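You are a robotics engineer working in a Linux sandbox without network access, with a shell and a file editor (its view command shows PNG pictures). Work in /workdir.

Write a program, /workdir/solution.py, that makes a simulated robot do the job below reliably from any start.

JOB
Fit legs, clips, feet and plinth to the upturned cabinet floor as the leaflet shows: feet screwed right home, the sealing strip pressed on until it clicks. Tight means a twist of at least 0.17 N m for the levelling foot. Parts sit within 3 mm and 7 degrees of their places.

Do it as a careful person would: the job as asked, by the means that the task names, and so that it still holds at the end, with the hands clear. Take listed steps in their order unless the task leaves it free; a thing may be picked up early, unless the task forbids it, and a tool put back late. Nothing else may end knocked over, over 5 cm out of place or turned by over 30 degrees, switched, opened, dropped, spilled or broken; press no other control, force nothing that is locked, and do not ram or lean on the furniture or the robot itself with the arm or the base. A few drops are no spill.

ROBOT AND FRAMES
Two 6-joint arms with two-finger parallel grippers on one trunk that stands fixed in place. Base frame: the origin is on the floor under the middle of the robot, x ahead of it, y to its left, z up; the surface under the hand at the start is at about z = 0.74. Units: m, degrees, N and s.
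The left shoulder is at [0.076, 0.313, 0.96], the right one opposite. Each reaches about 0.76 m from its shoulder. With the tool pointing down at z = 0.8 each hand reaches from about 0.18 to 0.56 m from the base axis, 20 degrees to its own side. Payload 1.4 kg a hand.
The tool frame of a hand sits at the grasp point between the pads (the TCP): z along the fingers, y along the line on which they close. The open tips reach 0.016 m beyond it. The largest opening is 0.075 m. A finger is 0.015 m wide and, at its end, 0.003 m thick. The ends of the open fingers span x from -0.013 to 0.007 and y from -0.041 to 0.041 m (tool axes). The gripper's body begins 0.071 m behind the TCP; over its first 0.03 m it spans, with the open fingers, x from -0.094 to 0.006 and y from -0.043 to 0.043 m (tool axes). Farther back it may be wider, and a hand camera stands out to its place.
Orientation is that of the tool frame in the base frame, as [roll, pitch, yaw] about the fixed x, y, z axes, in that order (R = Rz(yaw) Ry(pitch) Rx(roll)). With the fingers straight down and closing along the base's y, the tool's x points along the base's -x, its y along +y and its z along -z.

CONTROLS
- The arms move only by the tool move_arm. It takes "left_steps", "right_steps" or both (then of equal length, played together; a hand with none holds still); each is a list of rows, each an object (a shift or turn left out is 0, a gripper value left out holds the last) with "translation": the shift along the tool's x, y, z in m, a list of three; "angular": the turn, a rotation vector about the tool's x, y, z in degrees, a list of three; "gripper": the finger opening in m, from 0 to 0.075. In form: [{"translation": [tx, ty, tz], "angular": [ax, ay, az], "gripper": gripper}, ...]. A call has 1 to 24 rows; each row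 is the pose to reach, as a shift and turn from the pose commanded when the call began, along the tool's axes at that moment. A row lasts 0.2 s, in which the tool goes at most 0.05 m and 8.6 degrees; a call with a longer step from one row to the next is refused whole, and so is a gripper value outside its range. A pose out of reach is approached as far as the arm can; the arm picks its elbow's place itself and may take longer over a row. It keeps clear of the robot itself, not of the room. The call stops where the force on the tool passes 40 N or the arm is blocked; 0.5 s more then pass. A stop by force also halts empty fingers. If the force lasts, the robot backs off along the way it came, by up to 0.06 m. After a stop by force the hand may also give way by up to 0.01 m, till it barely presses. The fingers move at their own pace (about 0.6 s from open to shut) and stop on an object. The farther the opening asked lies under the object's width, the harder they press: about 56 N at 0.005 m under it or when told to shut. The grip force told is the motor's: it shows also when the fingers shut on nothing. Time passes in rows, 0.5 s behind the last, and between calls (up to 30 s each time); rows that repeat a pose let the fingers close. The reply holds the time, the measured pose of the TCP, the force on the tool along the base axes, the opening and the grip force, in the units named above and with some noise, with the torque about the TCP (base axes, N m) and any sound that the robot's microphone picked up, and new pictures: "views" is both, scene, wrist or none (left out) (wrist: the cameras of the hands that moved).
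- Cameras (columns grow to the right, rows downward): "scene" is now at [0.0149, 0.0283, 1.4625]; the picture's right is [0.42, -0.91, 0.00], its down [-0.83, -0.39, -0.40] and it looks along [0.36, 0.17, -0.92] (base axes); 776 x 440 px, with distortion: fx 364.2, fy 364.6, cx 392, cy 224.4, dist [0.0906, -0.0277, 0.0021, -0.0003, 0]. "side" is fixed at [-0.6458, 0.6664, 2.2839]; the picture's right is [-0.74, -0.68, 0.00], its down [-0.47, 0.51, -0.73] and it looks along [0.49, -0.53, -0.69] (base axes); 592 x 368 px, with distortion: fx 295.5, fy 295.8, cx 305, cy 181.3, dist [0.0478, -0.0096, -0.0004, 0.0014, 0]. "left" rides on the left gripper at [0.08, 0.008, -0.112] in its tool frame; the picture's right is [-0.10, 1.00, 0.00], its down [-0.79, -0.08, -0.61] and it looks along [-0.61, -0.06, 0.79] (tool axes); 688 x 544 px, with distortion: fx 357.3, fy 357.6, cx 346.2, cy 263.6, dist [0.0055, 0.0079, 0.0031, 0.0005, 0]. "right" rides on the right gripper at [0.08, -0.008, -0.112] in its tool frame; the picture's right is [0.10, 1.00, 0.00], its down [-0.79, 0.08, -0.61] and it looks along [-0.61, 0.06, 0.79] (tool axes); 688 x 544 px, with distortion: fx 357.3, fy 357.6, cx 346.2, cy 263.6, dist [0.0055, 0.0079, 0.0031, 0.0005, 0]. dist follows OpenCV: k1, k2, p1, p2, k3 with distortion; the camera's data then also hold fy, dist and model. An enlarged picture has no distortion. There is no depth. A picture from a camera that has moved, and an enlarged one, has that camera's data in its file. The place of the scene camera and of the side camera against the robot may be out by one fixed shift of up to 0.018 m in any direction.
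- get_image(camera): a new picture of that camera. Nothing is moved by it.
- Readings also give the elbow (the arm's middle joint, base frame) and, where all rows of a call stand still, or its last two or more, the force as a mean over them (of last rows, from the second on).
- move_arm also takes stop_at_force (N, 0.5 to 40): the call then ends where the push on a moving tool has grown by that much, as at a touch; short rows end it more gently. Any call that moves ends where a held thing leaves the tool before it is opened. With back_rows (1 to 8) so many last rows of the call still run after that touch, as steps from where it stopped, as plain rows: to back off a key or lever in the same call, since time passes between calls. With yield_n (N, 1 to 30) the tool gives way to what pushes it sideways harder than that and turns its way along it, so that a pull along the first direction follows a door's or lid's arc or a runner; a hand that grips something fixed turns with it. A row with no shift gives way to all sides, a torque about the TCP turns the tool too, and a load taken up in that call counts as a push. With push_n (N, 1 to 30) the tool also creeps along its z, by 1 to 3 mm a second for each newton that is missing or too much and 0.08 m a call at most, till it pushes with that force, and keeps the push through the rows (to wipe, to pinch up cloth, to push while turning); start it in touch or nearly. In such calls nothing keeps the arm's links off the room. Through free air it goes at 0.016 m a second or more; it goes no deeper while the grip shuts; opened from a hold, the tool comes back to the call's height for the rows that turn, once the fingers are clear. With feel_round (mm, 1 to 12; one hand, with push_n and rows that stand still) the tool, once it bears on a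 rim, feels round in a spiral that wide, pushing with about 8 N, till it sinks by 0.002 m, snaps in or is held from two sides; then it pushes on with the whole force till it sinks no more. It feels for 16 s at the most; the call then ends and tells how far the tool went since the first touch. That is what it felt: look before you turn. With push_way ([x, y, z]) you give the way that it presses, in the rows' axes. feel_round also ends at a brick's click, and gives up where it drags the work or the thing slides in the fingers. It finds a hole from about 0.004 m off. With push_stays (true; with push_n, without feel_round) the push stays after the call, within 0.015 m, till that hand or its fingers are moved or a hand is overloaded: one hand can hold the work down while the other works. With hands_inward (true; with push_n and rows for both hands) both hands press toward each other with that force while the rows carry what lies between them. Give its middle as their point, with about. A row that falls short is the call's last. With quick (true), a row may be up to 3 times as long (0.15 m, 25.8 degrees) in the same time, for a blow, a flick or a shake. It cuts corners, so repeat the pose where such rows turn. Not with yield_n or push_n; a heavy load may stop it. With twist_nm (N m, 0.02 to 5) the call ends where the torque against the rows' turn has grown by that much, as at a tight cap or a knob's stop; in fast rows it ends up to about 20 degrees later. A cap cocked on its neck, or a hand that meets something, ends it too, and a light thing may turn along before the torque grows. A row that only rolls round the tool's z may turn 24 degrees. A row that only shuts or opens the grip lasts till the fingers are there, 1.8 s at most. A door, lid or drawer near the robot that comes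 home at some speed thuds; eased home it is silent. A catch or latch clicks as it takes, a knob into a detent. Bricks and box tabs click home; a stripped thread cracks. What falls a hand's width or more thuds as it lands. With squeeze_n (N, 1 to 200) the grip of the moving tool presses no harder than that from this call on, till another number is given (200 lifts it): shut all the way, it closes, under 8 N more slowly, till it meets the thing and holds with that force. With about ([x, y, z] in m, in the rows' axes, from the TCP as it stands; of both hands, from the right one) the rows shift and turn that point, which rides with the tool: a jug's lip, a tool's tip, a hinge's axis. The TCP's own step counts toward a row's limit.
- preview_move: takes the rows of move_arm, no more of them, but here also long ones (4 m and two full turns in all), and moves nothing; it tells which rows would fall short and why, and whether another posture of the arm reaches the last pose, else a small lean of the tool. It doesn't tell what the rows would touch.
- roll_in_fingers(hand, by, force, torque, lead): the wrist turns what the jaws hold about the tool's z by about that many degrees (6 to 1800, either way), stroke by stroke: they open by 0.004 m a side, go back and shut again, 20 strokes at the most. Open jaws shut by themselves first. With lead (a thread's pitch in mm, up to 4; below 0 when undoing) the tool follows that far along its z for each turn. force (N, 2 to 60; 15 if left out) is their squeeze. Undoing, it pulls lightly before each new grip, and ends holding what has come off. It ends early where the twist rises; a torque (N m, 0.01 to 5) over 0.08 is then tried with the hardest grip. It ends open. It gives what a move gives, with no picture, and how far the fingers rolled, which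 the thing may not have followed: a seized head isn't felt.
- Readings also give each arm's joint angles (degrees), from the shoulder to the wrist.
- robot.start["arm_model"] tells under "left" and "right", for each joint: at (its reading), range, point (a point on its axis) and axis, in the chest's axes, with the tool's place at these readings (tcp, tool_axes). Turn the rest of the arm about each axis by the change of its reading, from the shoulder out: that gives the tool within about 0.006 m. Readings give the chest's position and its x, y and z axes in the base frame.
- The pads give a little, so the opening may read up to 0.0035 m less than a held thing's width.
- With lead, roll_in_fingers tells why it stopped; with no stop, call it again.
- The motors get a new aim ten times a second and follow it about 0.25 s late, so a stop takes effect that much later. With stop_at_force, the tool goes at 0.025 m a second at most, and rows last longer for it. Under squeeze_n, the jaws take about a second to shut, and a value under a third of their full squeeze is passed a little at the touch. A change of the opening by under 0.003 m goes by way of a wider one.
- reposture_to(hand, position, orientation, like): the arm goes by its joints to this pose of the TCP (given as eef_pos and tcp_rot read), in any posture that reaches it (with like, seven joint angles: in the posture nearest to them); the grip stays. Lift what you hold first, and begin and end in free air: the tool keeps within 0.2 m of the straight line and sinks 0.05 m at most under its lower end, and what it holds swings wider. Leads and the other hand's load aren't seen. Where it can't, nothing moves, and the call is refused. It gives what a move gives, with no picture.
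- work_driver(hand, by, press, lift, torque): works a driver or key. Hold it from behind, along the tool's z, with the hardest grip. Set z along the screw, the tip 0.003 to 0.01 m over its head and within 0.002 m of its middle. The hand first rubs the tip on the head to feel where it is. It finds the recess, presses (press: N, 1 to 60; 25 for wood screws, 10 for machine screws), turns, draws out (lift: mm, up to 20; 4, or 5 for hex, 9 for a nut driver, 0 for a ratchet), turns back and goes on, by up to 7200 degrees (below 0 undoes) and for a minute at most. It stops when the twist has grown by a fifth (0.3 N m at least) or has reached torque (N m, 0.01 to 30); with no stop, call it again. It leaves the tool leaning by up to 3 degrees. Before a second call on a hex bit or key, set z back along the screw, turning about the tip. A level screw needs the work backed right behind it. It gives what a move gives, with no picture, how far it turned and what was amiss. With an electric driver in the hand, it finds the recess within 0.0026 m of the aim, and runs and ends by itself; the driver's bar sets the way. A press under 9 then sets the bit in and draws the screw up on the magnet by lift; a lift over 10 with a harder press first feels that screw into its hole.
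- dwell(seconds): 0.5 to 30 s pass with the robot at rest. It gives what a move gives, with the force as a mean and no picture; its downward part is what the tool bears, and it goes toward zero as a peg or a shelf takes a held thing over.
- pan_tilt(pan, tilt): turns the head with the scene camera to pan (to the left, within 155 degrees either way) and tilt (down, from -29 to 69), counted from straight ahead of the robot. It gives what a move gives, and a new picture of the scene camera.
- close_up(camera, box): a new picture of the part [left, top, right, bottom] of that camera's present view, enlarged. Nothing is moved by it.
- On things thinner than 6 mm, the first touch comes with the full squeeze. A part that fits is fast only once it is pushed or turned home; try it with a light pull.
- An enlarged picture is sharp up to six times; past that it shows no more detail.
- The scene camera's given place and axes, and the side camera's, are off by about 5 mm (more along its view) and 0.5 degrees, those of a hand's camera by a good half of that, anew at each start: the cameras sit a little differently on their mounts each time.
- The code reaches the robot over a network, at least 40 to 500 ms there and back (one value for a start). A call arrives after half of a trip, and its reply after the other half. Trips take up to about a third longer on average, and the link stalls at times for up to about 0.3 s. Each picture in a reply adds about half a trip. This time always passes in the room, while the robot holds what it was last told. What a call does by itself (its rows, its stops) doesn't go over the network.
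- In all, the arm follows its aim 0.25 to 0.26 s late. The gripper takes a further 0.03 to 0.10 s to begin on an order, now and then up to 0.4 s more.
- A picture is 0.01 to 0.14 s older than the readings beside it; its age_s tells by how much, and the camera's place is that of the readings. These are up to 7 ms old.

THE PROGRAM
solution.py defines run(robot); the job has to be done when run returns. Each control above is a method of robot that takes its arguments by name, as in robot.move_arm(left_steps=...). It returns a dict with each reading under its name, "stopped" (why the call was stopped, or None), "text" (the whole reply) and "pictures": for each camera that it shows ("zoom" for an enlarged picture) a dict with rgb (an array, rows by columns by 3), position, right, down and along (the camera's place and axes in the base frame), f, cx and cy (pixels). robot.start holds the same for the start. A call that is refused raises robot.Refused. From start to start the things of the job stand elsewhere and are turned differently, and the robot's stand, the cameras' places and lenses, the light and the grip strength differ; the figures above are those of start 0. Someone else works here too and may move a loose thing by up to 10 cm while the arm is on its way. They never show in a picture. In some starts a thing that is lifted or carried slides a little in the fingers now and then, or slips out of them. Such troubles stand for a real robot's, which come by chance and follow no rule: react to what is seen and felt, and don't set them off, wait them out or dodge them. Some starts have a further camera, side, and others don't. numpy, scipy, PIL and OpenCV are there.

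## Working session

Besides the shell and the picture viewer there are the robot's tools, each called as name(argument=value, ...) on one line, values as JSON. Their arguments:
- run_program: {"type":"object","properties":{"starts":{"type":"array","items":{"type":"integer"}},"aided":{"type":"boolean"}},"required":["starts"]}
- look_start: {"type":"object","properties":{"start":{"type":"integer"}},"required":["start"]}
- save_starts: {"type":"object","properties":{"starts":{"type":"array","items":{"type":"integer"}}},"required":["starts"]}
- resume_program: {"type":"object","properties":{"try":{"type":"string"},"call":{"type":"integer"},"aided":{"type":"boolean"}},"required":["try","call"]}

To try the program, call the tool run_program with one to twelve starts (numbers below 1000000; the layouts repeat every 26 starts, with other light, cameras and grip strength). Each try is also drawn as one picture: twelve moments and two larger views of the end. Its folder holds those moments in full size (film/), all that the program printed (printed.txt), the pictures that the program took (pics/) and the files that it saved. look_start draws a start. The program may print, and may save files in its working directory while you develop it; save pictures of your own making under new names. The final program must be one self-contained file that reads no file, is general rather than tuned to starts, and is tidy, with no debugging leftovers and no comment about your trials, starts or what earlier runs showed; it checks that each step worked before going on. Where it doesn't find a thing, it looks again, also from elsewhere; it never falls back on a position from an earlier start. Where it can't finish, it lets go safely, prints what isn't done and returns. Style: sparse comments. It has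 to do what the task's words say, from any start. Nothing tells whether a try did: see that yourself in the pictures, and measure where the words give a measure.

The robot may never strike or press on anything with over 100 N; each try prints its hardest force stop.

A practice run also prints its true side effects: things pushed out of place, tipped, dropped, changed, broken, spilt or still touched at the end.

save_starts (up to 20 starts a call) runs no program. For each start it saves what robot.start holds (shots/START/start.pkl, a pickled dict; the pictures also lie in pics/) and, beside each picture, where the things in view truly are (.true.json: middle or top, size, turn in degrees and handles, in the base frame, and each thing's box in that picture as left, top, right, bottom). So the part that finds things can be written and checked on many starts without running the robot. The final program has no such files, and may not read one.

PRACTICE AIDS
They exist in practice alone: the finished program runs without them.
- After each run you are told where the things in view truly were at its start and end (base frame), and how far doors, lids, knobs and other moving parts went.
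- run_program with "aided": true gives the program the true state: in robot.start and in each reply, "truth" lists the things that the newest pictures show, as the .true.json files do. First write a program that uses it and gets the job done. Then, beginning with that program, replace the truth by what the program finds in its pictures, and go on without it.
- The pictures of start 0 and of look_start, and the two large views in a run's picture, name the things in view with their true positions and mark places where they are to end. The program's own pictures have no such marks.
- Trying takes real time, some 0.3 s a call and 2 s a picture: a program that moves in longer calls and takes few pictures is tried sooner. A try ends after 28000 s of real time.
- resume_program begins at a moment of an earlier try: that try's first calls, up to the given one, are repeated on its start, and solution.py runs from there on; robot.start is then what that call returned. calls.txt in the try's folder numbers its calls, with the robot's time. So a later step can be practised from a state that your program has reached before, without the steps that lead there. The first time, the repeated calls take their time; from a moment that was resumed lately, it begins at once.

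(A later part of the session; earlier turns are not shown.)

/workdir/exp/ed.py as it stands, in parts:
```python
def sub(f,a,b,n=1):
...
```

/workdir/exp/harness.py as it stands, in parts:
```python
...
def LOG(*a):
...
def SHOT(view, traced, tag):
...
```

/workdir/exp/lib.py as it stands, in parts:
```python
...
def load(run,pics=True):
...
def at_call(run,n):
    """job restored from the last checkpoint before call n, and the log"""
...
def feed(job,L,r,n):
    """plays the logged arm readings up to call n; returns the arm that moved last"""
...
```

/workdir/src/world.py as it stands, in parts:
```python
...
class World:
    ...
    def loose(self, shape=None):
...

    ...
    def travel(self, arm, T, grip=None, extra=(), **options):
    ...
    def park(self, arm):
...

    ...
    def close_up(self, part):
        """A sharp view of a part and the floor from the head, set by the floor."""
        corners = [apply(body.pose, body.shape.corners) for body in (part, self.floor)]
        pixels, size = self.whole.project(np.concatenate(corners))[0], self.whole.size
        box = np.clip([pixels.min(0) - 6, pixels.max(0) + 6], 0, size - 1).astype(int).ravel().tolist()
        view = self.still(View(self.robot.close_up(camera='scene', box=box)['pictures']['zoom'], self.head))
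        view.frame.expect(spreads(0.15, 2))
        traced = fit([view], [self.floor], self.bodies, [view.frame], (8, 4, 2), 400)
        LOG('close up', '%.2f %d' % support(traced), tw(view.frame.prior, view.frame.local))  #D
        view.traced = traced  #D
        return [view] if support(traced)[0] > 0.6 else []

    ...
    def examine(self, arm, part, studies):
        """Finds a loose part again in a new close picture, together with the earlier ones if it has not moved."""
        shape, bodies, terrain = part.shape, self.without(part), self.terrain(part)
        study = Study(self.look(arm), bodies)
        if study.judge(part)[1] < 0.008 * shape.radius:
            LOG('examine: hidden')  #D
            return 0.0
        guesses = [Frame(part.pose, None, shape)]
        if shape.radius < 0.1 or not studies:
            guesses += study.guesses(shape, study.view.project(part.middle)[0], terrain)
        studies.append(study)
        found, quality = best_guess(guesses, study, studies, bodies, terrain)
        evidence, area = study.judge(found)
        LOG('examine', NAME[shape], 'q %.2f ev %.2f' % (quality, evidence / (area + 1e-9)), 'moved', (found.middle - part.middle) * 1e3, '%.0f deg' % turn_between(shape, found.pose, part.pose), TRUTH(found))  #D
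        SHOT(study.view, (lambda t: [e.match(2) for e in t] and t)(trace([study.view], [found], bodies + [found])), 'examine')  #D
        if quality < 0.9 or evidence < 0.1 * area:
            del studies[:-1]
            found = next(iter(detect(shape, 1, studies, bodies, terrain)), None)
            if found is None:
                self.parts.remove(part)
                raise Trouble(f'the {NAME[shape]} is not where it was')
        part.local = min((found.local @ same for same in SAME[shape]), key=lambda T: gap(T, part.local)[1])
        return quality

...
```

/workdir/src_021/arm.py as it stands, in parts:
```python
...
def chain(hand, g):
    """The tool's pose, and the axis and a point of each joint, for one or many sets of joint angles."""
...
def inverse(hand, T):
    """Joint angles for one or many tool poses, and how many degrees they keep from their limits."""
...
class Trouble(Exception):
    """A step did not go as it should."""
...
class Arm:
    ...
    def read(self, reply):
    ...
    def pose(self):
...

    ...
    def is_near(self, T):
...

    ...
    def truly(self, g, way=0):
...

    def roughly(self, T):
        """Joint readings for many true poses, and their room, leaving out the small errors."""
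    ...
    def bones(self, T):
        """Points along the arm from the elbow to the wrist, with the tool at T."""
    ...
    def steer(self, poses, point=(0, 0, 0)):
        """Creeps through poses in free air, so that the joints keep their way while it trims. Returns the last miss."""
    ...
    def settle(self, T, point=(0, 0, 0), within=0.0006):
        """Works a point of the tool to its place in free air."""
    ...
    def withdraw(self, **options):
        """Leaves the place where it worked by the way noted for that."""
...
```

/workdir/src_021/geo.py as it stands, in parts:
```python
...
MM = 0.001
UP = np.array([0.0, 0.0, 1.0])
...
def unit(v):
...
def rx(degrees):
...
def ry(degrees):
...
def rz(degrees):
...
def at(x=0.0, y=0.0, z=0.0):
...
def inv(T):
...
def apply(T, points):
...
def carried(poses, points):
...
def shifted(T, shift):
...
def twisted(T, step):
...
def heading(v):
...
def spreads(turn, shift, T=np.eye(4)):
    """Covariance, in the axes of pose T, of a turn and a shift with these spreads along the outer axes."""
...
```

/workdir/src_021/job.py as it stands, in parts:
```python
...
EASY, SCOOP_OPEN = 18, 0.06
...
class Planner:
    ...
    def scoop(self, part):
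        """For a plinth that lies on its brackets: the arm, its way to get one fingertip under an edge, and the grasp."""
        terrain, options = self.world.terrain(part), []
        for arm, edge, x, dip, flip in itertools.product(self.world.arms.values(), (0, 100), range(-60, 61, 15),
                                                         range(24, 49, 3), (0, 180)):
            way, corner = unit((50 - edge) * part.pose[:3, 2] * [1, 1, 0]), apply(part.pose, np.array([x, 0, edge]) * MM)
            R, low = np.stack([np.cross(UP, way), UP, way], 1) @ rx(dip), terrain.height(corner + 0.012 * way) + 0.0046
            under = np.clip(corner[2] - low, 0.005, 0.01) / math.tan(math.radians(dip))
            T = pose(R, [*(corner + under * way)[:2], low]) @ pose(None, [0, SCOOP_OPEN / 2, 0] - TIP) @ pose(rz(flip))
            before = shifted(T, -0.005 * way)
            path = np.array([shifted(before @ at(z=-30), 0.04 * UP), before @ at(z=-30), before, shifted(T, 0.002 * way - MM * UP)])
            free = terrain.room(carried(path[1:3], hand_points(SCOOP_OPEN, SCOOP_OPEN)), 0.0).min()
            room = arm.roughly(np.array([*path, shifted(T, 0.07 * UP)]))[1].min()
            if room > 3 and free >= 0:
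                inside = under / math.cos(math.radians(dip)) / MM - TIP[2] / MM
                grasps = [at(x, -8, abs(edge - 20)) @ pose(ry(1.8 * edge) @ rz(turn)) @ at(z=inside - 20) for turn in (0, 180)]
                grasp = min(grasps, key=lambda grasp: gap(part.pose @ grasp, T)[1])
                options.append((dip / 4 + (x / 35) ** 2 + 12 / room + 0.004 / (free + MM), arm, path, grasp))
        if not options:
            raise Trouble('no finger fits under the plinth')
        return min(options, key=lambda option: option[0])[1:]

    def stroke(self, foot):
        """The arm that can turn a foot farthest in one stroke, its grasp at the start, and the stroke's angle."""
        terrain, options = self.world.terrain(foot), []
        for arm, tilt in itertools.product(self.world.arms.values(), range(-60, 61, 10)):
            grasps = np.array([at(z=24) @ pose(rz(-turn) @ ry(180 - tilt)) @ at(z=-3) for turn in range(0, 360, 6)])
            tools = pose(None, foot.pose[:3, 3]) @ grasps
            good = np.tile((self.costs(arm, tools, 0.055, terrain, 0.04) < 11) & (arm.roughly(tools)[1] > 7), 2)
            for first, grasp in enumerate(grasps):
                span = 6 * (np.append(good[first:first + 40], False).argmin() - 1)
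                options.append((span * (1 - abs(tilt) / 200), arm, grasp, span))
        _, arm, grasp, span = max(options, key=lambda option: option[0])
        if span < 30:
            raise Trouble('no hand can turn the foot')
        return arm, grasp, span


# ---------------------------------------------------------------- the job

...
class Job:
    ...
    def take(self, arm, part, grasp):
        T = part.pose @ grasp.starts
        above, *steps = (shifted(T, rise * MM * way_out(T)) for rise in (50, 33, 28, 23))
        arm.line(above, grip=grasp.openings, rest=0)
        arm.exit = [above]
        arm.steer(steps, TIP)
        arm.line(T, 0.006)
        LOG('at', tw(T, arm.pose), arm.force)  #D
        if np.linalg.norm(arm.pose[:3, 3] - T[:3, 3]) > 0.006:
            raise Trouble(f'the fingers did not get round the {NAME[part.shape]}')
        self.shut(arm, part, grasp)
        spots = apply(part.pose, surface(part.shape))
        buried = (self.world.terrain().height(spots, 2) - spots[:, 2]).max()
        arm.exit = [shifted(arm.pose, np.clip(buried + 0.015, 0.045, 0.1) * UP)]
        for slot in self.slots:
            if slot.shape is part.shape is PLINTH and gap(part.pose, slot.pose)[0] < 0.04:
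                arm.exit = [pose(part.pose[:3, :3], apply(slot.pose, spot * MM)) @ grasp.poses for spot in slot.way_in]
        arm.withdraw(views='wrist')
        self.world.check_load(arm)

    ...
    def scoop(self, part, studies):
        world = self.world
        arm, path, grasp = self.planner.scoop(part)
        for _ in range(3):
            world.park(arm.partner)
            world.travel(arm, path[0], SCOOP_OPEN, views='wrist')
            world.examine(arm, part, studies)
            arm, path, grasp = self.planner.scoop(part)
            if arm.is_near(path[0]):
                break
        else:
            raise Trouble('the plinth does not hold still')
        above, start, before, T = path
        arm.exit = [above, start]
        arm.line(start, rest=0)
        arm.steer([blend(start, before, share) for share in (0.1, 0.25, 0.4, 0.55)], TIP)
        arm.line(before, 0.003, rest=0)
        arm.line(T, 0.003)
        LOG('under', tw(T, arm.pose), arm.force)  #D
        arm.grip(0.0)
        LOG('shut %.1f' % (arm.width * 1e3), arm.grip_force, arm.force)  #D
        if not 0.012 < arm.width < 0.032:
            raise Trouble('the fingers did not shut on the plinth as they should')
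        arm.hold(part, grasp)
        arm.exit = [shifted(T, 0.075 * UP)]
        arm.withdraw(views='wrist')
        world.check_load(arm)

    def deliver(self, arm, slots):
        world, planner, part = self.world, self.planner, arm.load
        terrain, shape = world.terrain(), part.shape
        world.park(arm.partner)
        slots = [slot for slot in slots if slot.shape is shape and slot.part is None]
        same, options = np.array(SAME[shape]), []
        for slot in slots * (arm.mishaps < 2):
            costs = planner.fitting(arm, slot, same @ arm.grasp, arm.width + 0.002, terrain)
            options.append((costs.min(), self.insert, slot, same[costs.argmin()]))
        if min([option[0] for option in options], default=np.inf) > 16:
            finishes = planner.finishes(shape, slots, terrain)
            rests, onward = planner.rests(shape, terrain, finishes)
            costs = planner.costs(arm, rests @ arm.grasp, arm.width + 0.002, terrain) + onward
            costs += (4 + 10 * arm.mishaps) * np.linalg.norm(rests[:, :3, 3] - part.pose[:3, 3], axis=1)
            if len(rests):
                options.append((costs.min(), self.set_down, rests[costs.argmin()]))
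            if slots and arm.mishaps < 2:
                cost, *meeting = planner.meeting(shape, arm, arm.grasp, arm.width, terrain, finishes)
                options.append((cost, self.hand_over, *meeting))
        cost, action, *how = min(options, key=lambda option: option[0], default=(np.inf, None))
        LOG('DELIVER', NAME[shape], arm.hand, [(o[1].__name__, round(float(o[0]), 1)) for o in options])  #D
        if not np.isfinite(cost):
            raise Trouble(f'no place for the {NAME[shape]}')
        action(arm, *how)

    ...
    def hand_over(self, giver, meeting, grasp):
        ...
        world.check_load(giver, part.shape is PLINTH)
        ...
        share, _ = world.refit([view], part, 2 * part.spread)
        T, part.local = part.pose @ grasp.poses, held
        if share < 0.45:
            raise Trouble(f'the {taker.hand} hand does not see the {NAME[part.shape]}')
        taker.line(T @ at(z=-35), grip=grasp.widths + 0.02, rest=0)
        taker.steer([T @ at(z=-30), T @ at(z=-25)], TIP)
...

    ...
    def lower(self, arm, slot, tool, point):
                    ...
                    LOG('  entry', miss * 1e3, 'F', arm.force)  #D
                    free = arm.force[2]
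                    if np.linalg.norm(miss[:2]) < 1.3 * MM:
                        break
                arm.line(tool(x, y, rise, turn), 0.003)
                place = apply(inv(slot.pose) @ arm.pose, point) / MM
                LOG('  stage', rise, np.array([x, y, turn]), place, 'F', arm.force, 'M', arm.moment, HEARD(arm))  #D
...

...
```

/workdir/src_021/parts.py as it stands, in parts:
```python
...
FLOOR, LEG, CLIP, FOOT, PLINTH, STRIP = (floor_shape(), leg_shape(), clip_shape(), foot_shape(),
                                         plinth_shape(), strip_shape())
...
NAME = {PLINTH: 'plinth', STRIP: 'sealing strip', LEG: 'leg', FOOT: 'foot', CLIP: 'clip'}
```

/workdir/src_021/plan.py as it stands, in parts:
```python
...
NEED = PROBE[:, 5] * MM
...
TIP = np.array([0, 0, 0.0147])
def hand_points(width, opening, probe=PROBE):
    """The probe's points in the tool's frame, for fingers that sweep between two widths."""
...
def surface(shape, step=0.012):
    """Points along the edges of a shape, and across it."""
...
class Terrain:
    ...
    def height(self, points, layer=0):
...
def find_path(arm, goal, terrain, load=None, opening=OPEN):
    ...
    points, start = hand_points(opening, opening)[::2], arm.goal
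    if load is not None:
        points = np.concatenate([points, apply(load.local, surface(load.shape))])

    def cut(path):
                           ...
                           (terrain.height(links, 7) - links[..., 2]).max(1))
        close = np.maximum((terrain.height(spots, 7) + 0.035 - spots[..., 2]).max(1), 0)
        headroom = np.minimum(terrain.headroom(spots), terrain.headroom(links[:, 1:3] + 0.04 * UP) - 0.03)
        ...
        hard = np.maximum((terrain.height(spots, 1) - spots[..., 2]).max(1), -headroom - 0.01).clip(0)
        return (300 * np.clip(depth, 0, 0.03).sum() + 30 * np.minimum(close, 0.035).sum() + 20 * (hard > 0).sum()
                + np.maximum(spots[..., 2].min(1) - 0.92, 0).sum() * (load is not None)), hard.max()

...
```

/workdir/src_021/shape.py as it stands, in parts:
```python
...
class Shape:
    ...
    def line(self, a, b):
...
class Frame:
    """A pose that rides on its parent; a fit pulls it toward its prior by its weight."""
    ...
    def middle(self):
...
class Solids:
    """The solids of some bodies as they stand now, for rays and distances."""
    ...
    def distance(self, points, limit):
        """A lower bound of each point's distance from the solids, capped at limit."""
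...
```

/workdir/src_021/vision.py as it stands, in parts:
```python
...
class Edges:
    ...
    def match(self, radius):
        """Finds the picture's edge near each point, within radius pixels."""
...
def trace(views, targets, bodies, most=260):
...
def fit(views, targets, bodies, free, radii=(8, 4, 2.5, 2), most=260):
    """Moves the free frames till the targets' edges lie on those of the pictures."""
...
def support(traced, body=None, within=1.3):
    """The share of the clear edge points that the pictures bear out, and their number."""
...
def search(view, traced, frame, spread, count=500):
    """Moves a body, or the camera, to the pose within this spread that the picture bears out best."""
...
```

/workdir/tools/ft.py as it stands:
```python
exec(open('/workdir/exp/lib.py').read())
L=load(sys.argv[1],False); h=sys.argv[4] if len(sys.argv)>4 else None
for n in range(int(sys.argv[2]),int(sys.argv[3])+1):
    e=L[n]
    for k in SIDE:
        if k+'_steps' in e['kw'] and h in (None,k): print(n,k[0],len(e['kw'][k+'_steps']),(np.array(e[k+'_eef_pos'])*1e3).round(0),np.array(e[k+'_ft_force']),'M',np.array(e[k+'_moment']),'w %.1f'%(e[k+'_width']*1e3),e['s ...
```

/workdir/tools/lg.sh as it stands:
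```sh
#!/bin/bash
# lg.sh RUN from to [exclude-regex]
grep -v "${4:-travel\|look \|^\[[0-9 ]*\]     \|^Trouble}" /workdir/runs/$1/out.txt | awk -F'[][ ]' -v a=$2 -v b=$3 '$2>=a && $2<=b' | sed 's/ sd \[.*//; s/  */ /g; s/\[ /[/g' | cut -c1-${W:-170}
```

View /workdir/out/a.png

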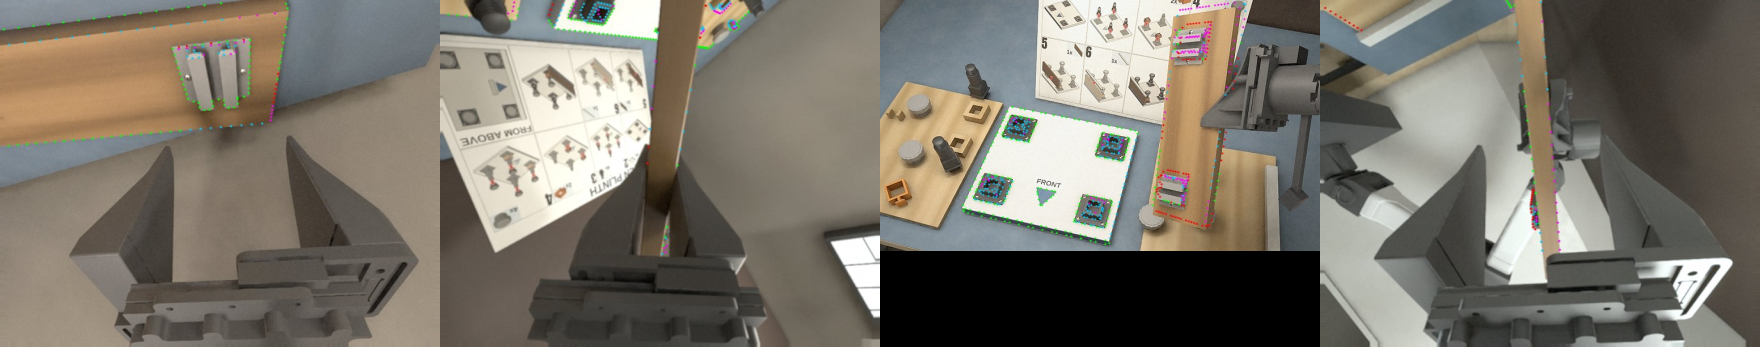

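```bash
cd /workdir; cat exp/pathchk.py; W=150 tools/lg.sh 023_start15 50 56 "zzz" | head -14 ; python3 tools/ft.py 023_start15 50 55; sed -n '/^def trace/,$p' src/vision.py
```

```text
exec(open('/workdir/exp/lib.py').read())
np.set_printoptions(precision=0,suppress=True,linewidth=200)
run,n=sys.argv[1],int(sys.argv[2])
job,L,r=at_call(run,n-1); w=job.world; feed(job,L,r,n-1)
e=L[n]; h='left' if 'left_steps' in e['kw'] else 'right'; arm=w.arms[h]; S=chain(h,arm.sent)[0]; ter=w.terrain(mover=arm)
print('F',e[h+'_ft_force'],e['hardest press of base, trunk or arm so far'] if 'hardest press of base, trunk or arm so far' in e else '', L[n-1].get('hardest press of base, trunk or arm so far'))
for st in e['kw'][h+'_steps']:
    g=inverse(h,twisted(S,np.r_[np.radians(st['angular']),st['translation']]))[0]; T=arm.truly(g)
    pts=apply(T@arm.load.local,surface(arm.load.shape)) if arm.load else apply(T,hand_points(OPEN,OPEN))
    print(np.degrees(g),T[:3,3]*1e3,'low',pts[:,2].min()*1e3//1,'over',np.array([(pts[:,2]-ter.height(pts,l)).min() for l in (0,2,4,7)])*1e3)
[50 116] shut 17.4 51.0 [-0.7 -0.9 5.8]
[51 119] look left sup 1.00 14 floor 0.00 0 cam [-0.04 -0.01 0.03 0.15 -0.04 0.1 ] floor [0. 0. 0.]
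[51 119] look left sup 1.00 14 floor 0.00 0 cam [-0.04 -0.01 0.03 0.15 -0.04 0.1 ] floor [0. 0. 0.]
[51 119] look left sup 1.00 14 floor 0.00 0 cam [-0.04 -0.01 0.03 0.15 -0.04 0.1 ] floor [0. 0. 0.]
[52 119] close up 1.00 217 [-0.04 0.01 -0. -0.14 -0.7 1.39]
[52 119] refit plinth 0.88 17 score 3 [0.35 -1.58 0.09 -0.16 0.36 -0.07]
[52 119] DELIVER plinth left [('insert', inf), ('set_down', inf), ('hand_over', 22.7)]
[52 119] travel left [0.42 0.05 1.03] 2 cut 0.0
[54 128] look left sup 1.00 44 floor 0.00 0 cam [0.05 0.04 -0.08 -0.11 0.25 0.07] floor [0. 0. 0.]
[55 128] close up 0.96 212 [-0.03 0.02 -0.01 -0.15 -0.51 1.28]
[55 128] refit plinth 0.88 57 score 70 [0.28 0.66 -0. 1.21 0.53 2.49]
[55 128] refit plinth 0.93 54 score 46 [0.2 0.14 0.29 0.65 0.03 1.77]
[55 128] refit plinth 0.96 53 score 72 [0.02 2.23 0.11 -4.83 0.46 -2.75]
[55 128] refit plinth 0.09 111 score -140 [-1.49 6.21 -2.5 1.2 1.42 1.67]
50 l 2 [408. 628. 787.] [-0.7 -0.9  5.8] M [ 0.53  0.02 -0.1 ] w 17.4  
51 l 11 [405. 619. 839.] [ 0.1  1.1 -5. ] M [-0.11 -0.03  0.05] w 15.6  
53 l 24 [530. 190. 984.] [ 2.4 -0.6 -3.5] M [0.08 0.16 0.03] w 15.6  
54 l 10 [ 420.   53. 1020.] [ 1.3 -0.8 -2.4] M [0.2  0.06 0.01] w 15.6  
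def trace(views, targets, bodies, most=260):
    traced = []
    for view in views:
        solids = Solids(bodies + view.hiders)
        traced += [Edges(view, body, bodies, solids, most) for body in targets if view.sees(body)]
    return [edges for edges in traced if len(edges.local)]


def fit(views, targets, bodies, free, radii=(8, 4, 2.5, 2), most=260):
    """Moves the free frames till the targets' edges lie on those of the pictures."""
    for radius in radii:
        traced = trace(views, targets, bodies, most)
        for edges in traced:
            edges.match(radius)
        for width in (0.6, 0.4, 0.3):
            H, b = np.zeros((6 * len(free),) * 2), np.zeros(6 * len(free))
            for edges in traced:
                miss, J = edges.misses(), edges.rows(free)
                w = edges.trust / (1 + (miss / (width * radius)) ** 2) ** 2 / max(1.0, 0.4 * radius) ** 2
                H += J.T @ (J * w[:, None])
                b += J.T @ (w * miss)
            for i, frame in enumerate(free):
                own = slice(6 * i, 6 * i + 6)
                H[own, own] += frame.weight
                b[own] += frame.weight @ twist(frame.local, frame.prior)
            for frame, step in zip(free, np.linalg.solve(H, b).reshape(-1, 6)):
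                frame.local = twisted(frame.local, step)
    spread = np.linalg.inv(H)
    for i, frame in enumerate(free):
        frame.spread = spread[6 * i:6 * i + 6, 6 * i:6 * i + 6]
    return traced


def support(traced, body=None, within=1.3):
    """The share of the clear edge points that the pictures bear out, and their number."""
    hits = [(edges.trust * (abs(edges.misses()) < within))[edges.strong] > 0.3
            for edges in traced if body is None or edges.body is body]
    hits = np.concatenate(hits) if hits else np.zeros(0)
    return hits.sum() / max(len(hits), 1), len(hits)


def poses_of(twists):
    T = np.tile(np.eye(4), (len(twists), 1, 1))
    T[:, :3, :3], T[:, :3, 3] = Rotation.from_rotvec(twists[:, :3]).as_matrix(), twists[:, 3:]
    return T


def search(view, traced, frame, spread, count=500):
    """Moves a body, or the camera, to the pose within this spread that the picture bears out best."""
    parts = [(apply(e.body.pose, e.local[e.strong]), e.normal[e.strong], e.change[e.strong]) for e in traced]
    if sum(len(part[0]) for part in parts) < 8:
        return
    points, normal, change = (np.concatenate(part) for part in zip(*parts))
    some = np.linspace(0, len(points) - 1, min(len(points), 130)).astype(int)
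    points, normal, change = points[some], normal[some], change[some].astype(np.float32)
    beside = points + view.project(points)[1][:, None] / view.f[0] * (normal @ view.frame.pose[:3, :2].T)
    local = apply(inv(frame.pose), np.concatenate([points, beside])).astype(np.float32)
    seen_from, root = inv(view.frame.pose) @ frame.pose, np.linalg.cholesky(spread)
    best, width, blur = np.zeros((1, 6)), 1.0, 9
    while blur > 1:
        draws = best[np.arange(count) % len(best)] + width * DICE.normal(size=(count, 6))
        draws[:len(best)] = best
        q = carried((seen_from @ poses_of(draws @ root.T)).astype(np.float32), local)
        spots, across = np.split(q[..., :2] / np.maximum(q[..., 2:], 0.01) * view.f.astype(np.float32)
                                 + view.c.astype(np.float32), 2, 1)
        if width == 1:
            scatter = np.median(spots.std(0).max(-1))
        blur = 2 ** int(np.clip(np.log2(width * scatter / 2.5 + 1e-6), 0, 3))
        across = (across - spots) * (0.5 + blur)
        seen = view.tone(spots + across, blur) - view.tone(spots - across, blur)
        score = (agreement(seen, change) * view.inside(spots)).mean(1) - 0.004 * (draws ** 2).sum(1)
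        best = draws[np.argsort(-score)[:count // 25]]
        blur, width = 9 if width * scatter > 2.5 else 1, width * 0.5
    step = poses_of(best[:1] @ root.T)[0]
    frame.local = frame.local @ (inv(step) if frame is view.frame else step)
```

```bash
cd /workdir; cat > /tmp/p.py <<'E'
exec(open('/workdir/exp/lib.py').read())
np.set_printoptions(precision=0,suppress=True,linewidth=200)
run,n='023_start15',53
job,L,r=at_call(run,n-1); w=job.world; feed(job,L,r,n-1)
leg=min(w.loose(LEG),key=lambda p:np.linalg.norm(p.middle[:2]-[0.59,0.32])); print('legs',[p.middle*1e3 for p in w.loose(LEG)])
arm=w.arms['left']; S=chain('left',arm.sent)[0]; So=Solids([leg])
local=inv(at(-15,-8,-1)@pose(rz(0)))
for k,st in enumerate(L[n]['kw']['left_steps']):
    g=inverse('left',twisted(S,np.r_[np.radians(st['angular']),st['translation']]))[0]; T=arm.truly(g)
    if k%2==0: print(k,T[:3,3]*1e3,'hand',So.distance(apply(T,hand_points(.016,.016)),1.).min()*1e3//1,'plinth',[So.distance(apply(T@inv(at(-15,-8,-1)@pose(rz(t))),surface(PLINTH)),1.).min()*1e3//1 for t in (0,180)],'bones',So.distance(arm.bones(T),1.).min()*1e3//1)
E
python3 /tmp/p.py | tail -14
```

```text
legs [array([574., 304., 797.]), array([ 385., -149.,  798.]), array([449., 242., 768.]), array([ 656., -135.,  757.])]
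0 [408. 599. 852.] hand 101.0 plinth [np.float64(128.0), np.float64(114.0)] bones 182.0
2 [437. 575. 863.] hand 118.0 plinth [np.float64(100.0), np.float64(94.0)] bones 165.0
4 [463. 548. 877.] hand 105.0 plinth [np.float64(98.0), np.float64(89.0)] bones 158.0
6 [488. 517. 893.] hand 93.0 plinth [np.float64(95.0), np.float64(95.0)] bones 179.0
8 [509. 483. 910.] hand 97.0 plinth [np.float64(84.0), np.float64(83.0)] bones 200.0
10 [527. 446. 929.] hand 102.0 plinth [np.float64(84.0), np.float64(83.0)] bones 220.0
12 [540. 406. 950.] hand 90.0 plinth [np.float64(81.0), np.float64(81.0)] bones 239.0
14 [548. 365. 973.] hand 109.0 plinth [np.float64(72.0), np.float64(72.0)] bones 257.0
16 [553. 323. 985.] hand 123.0 plinth [np.float64(56.0), np.float64(56.0)] bones 265.0
18 [552. 280. 989.] hand 127.0 plinth [np.float64(43.0), np.float64(45.0)] bones 261.0
20 [547. 238. 994.] hand 117.0 plinth [np.float64(33.0), np.float64(30.0)] bones 257.0
22 [ 535.  196. 1000.] hand 116.0 plinth [np.float64(29.0), np.float64(44.0)] bones 253.0
```

```bash
cd /workdir; cat > /tmp/e2.py <<'E'
exec(open('/workdir/exp/ed.py').read())
sub('job','''range(-60, 61, 15),
                                                         range(24, 49, 3), (0, 180)):''','''range(-60, 61, 5),
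                                                         range(27, 43, 3), (0, 180)):''')
sub('job','''            free = terrain.room(carried(path[1:3], hand_points(SCOOP_OPEN, SCOOP_OPEN)), 0.0).min()
            room = arm.roughly(np.array([*path, shifted(T, 0.07 * UP)]))[1].min()
            if room > 3 and free >= 0:
''','''            room = arm.roughly(np.array([*path, shifted(T, 0.07 * UP)]))[1].min()
            if room > 3 and (free := terrain.room(carried(np.array([*path[1:3], T]), points), NEED).min()) >= 0:
''')
sub('job',"""        terrain, options = self.world.terrain(part), []
        for arm, edge, x, dip""","""        terrain, points, options = self.world.terrain(part), hand_points(SCOOP_OPEN, SCOOP_OPEN), [(np.inf, None, None, None)]
        for arm, edge, x, dip""")
sub('job',"0.004 / (free + MM), arm, path, grasp))","0.008 / (free + MM), arm, path, grasp))")
sub('job','''        if not options:
            raise Trouble('no finger fits under the plinth')
        return min(options, key=lambda option: option[0])[1:]
''','''        return min(options, key=lambda option: option[0])[1:]

    def nudge(self, part):
        """The arm that can push a lying plinth away from the board, its pose beside the edge, and the push."""
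        world, terrain = self.world, self.world.terrain(part)
        near, far = sorted(apply(part.pose, np.array([(0, -8, 0), (0, -8, 100)]) * MM),
                           key=lambda edge: abs(edge[1] - world.floor.pose[1, 3]))
        way, across = unit((far - near) * [1, 1, 0]), apply(part.pose, part.shape.corners)[:, 1]
        space = world.extent[1, 1] - across.max() if way[1] > 0 else across.min() - world.extent[0, 1]
        push = (0.014 + min(space + 0.012, 0.04)) * way
        tools = np.array([pose(rz(heading(way) + turn) @ rx(lean) @ ry(180 - tilt), near - 0.014 * way) @ pose(None, -TIP)
                          for turn, lean, tilt in itertools.product((-90, 90), range(-40, 41, 10), range(-45, 46, 15))])
        costs = {arm: self.costs(arm, np.array([tools, pose(None, push) @ tools]), 0.0, terrain).sum(0)
                 for arm in world.arms.values()}
        arm = min(costs, key=lambda arm: costs[arm].min())
        if space < 0 or not np.isfinite(costs[arm].min()):
            raise Trouble('no finger fits under the plinth')
        return arm, tools[costs[arm].argmin()], push
''')
sub('job','''        world = self.world
        arm, path, grasp = self.planner.scoop(part)
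        for _ in range(3):
            world.park(arm.partner)
            world.travel(arm, path[0], SCOOP_OPEN, views='wrist')
            world.examine(arm, part, studies)
            arm, path, grasp = self.planner.scoop(part)
            if arm.is_near(path[0]):
                break
        else:
''','''        world, near = self.world, None
        for _ in range(5):
            arm, path, grasp = self.planner.scoop(part)
            if arm is None:
                return self.nudge(part, studies)
            if arm is near and arm.is_near(path[0]):
                break
            world.park(arm.partner)
            world.travel(arm, path[0], SCOOP_OPEN, views='wrist')
            world.examine(arm, part, studies)
            near = arm
        else:
''')
sub('job','''    def deliver(self, arm, slots):''','''    def nudge(self, part, studies):
        arm, T, _ = self.planner.nudge(part)
        self.world.park(arm.partner)
        self.world.travel(arm, shifted(T, 0.045 * UP), 0.0, views='wrist')
        self.world.examine(arm, part, studies)
        pusher, T, push = self.planner.nudge(part)
        if pusher is arm and arm.is_near(shifted(T, 0.045 * UP)):
            arm.exit = [shifted(T, 0.045 * UP)]
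            arm.steer([shifted(T, rise * MM * UP) for rise in (33, 26, 19, 12)], TIP)
            arm.line(T, 0.004, rest=0)
            arm.line(shifted(T, push), 0.004)
            part.local = shifted(part.local, push - 0.011 * unit(push))
            arm.exit = [shifted(T, 0.6 * push + 0.045 * UP), shifted(T, 0.6 * push)]
            arm.withdraw()

    def deliver(self, arm, slots):''')
sub('job','''        T, part.local = part.pose @ grasp.poses, held
        if share < 0.45:
            raise Trouble(f'the {taker.hand} hand does not see the {NAME[part.shape]}')
''','''        seen, part.local = part.pose, held
        T = (seen if share > 0.35 else part.pose) @ grasp.poses
''')
sub('job','''        arm.line(T, 0.006)
        LOG('at',''','''        free = arm.force
        arm.line(T, 0.006)
        if np.linalg.norm(arm.force - free) < 4:
            arm.settle(T, TIP, within=0.0015)
        LOG('at',''')
sub('world','''        LOG('close up',''','''        share, slack = support(traced)[0], 60 * (part.middle[2] - 0.9)
        if slack > 0:
            search(view, trace([view], [part], self.bodies), view.frame, spreads(0.01, slack))
        LOG('close up',''')
sub('world',"return [view] if support(traced)[0] > 0.6 else []","return [view] if share > 0.6 else []")
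sub('world','''        SHOT(study.view, (lambda t: [e.match(2) for e in t] and t)(trace([study.view], [found], bodies + [found])), 'examine')  #D
        if quality < 0.9 or evidence < 0.1 * area:
''','''        traced = fit([study.view], [found], bodies + [found], [Frame(np.eye(4))], (2,))
        share, count = support(traced, within=1.8)
        SHOT(study.view, traced, 'examine')  #D
        if (quality < 0.9 or evidence < 0.1 * area) and (share < 0.8 or count < 50):
''')
sub('plan','''    if load is not None:
        points = np.concatenate([points, apply(load.local, surface(load.shape))])
''','''    berth = np.full(len(points), 0.035)
    if load is not None:
        points = np.concatenate([points, held := apply(load.local, surface(load.shape))])
        berth = np.append(berth, 0.03 + 0.17 * np.linalg.norm(held, axis=1))
''')
sub('plan',"terrain.height(spots, 7) + 0.035 - spots","terrain.height(spots, 7) + berth - spots")
sub('plan',"30 * np.minimum(close, 0.035).sum()","30 * np.minimum(close, 0.05).sum()")
E
python3 /tmp/e2.py; sed -n '/^class Frame/,/^class/p' src/shape.py src/vision.py | head -50; grep -n -A16 "def rows" src/vision.py
```

```text
class Frame:
    """A pose that rides on its parent; a fit pulls it toward its prior by its weight."""

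    def __init__(self, local, parent=None, shape=None, name=''):
        self.local, self.parent, self.shape, self.name = local, parent, shape, name
        self.spread = spreads(10, 20)
        self.expect()

    @property
    def pose(self):
        return self.local if self.parent is None else self.parent.pose @ self.local

    @property
    def middle(self):
        return apply(self.pose, self.shape.middle)

    def put(self, T, parent=None):
        self.parent = parent
        self.local = T if parent is None else inv(parent.pose) @ T

    def expect(self, spread=None):
        self.spread = self.spread if spread is None else spread
        self.prior, self.weight = self.local, np.linalg.inv(self.spread)

    def doubt(self, turn, shift):
        self.spread = self.spread + spreads(turn, shift)

    def rides(self, other):
        return self is other or (self.parent is not None and self.parent.rides(other))


class Solids:
190:    def rows(self, free):
191-        """How each point moves across its edge with the free frames."""
192-        C = self.view.frame.pose
193-        points = apply(self.body.pose, self.local)
194-        q = apply(inv(C), points)
195-        n = self.normal * self.view.f / q[:, 2:]
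196-        pull = np.concatenate([n, -(n * q[:, :2]).sum(1, keepdims=True) / q[:, 2:]], 1) @ C[:3, :3].T
197-        J = np.zeros((len(points), 6 * len(free)))
198-        for i, frame in enumerate(free):
199-            sign = int(self.body.rides(frame)) - int(self.view.frame.rides(frame))
200-            if sign:
201-                T = frame.pose
202-                J[:, 6 * i:6 * i + 3] = sign * np.cross(points - T[:3, 3], pull) @ T[:3, :3]
203-                J[:, 6 * i + 3:6 * i + 6] = sign * pull @ T[:3, :3]
204-        return J
205-
206-
```

```bash
cd /workdir; ls; ls src exp tools; wc -l src/*; cat only.txt; cat build.sh
```

```text
build.sh
exp
only.txt
out
pics
runs
shots
solution.py
src
src_018
src_019
src_020
src_021
start0
tools
exp:
all.sh
base0.py
cal1.py
cal2.py
dev.py
drift.py
dry.py
e1.py
e10.py
e2.py
e3.py
e4.py
e5.py
e6.py
e7.py
e8.py
e9.py
ed.py
ek1.py
fd0.py
fd1.py
fd2.py
fd3.py
feas.py
fing.py
harness.py
kin0.py
lags.py
lib.py
off.py
one.py
pathchk.py
replay.py
sh1.py
shapes0.py
st.py
st2.py
survonly.py
t1.py
t10.py
t11.py
t2.py
t3.py
t4.py
t5.py
t6.py
t7.py
t8.py
t9.py
tn1.py
tn2.py
tw.py
util0.py
v1.py
v2.py
why.py

src:
arm.py
find.py
geo.py
job.py
parts.py
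plan.py
shape.py
vision.py
world.py

tools:
dj.py
dryall.sh
ft.py
jt.py
lay.py
lay2.py
lg.sh
rect.py
sheet.py
ter.py
track.py
whole.py
   314 src/arm.py
   271 src/find.py
   116 src/geo.py
   658 src/job.py
   125 src/parts.py
   303 src/plan.py
   171 src/shape.py
   281 src/vision.py
   340 src/world.py
  2579 total
#!/bin/bash
cd /workdir; cat src/{geo,shape,vision,parts,arm,plan,find,world,job}.py "$@" > solution.py; python3 -c "import ast;ast.parse(open('solution.py').read())"; wc -l solution.py
```

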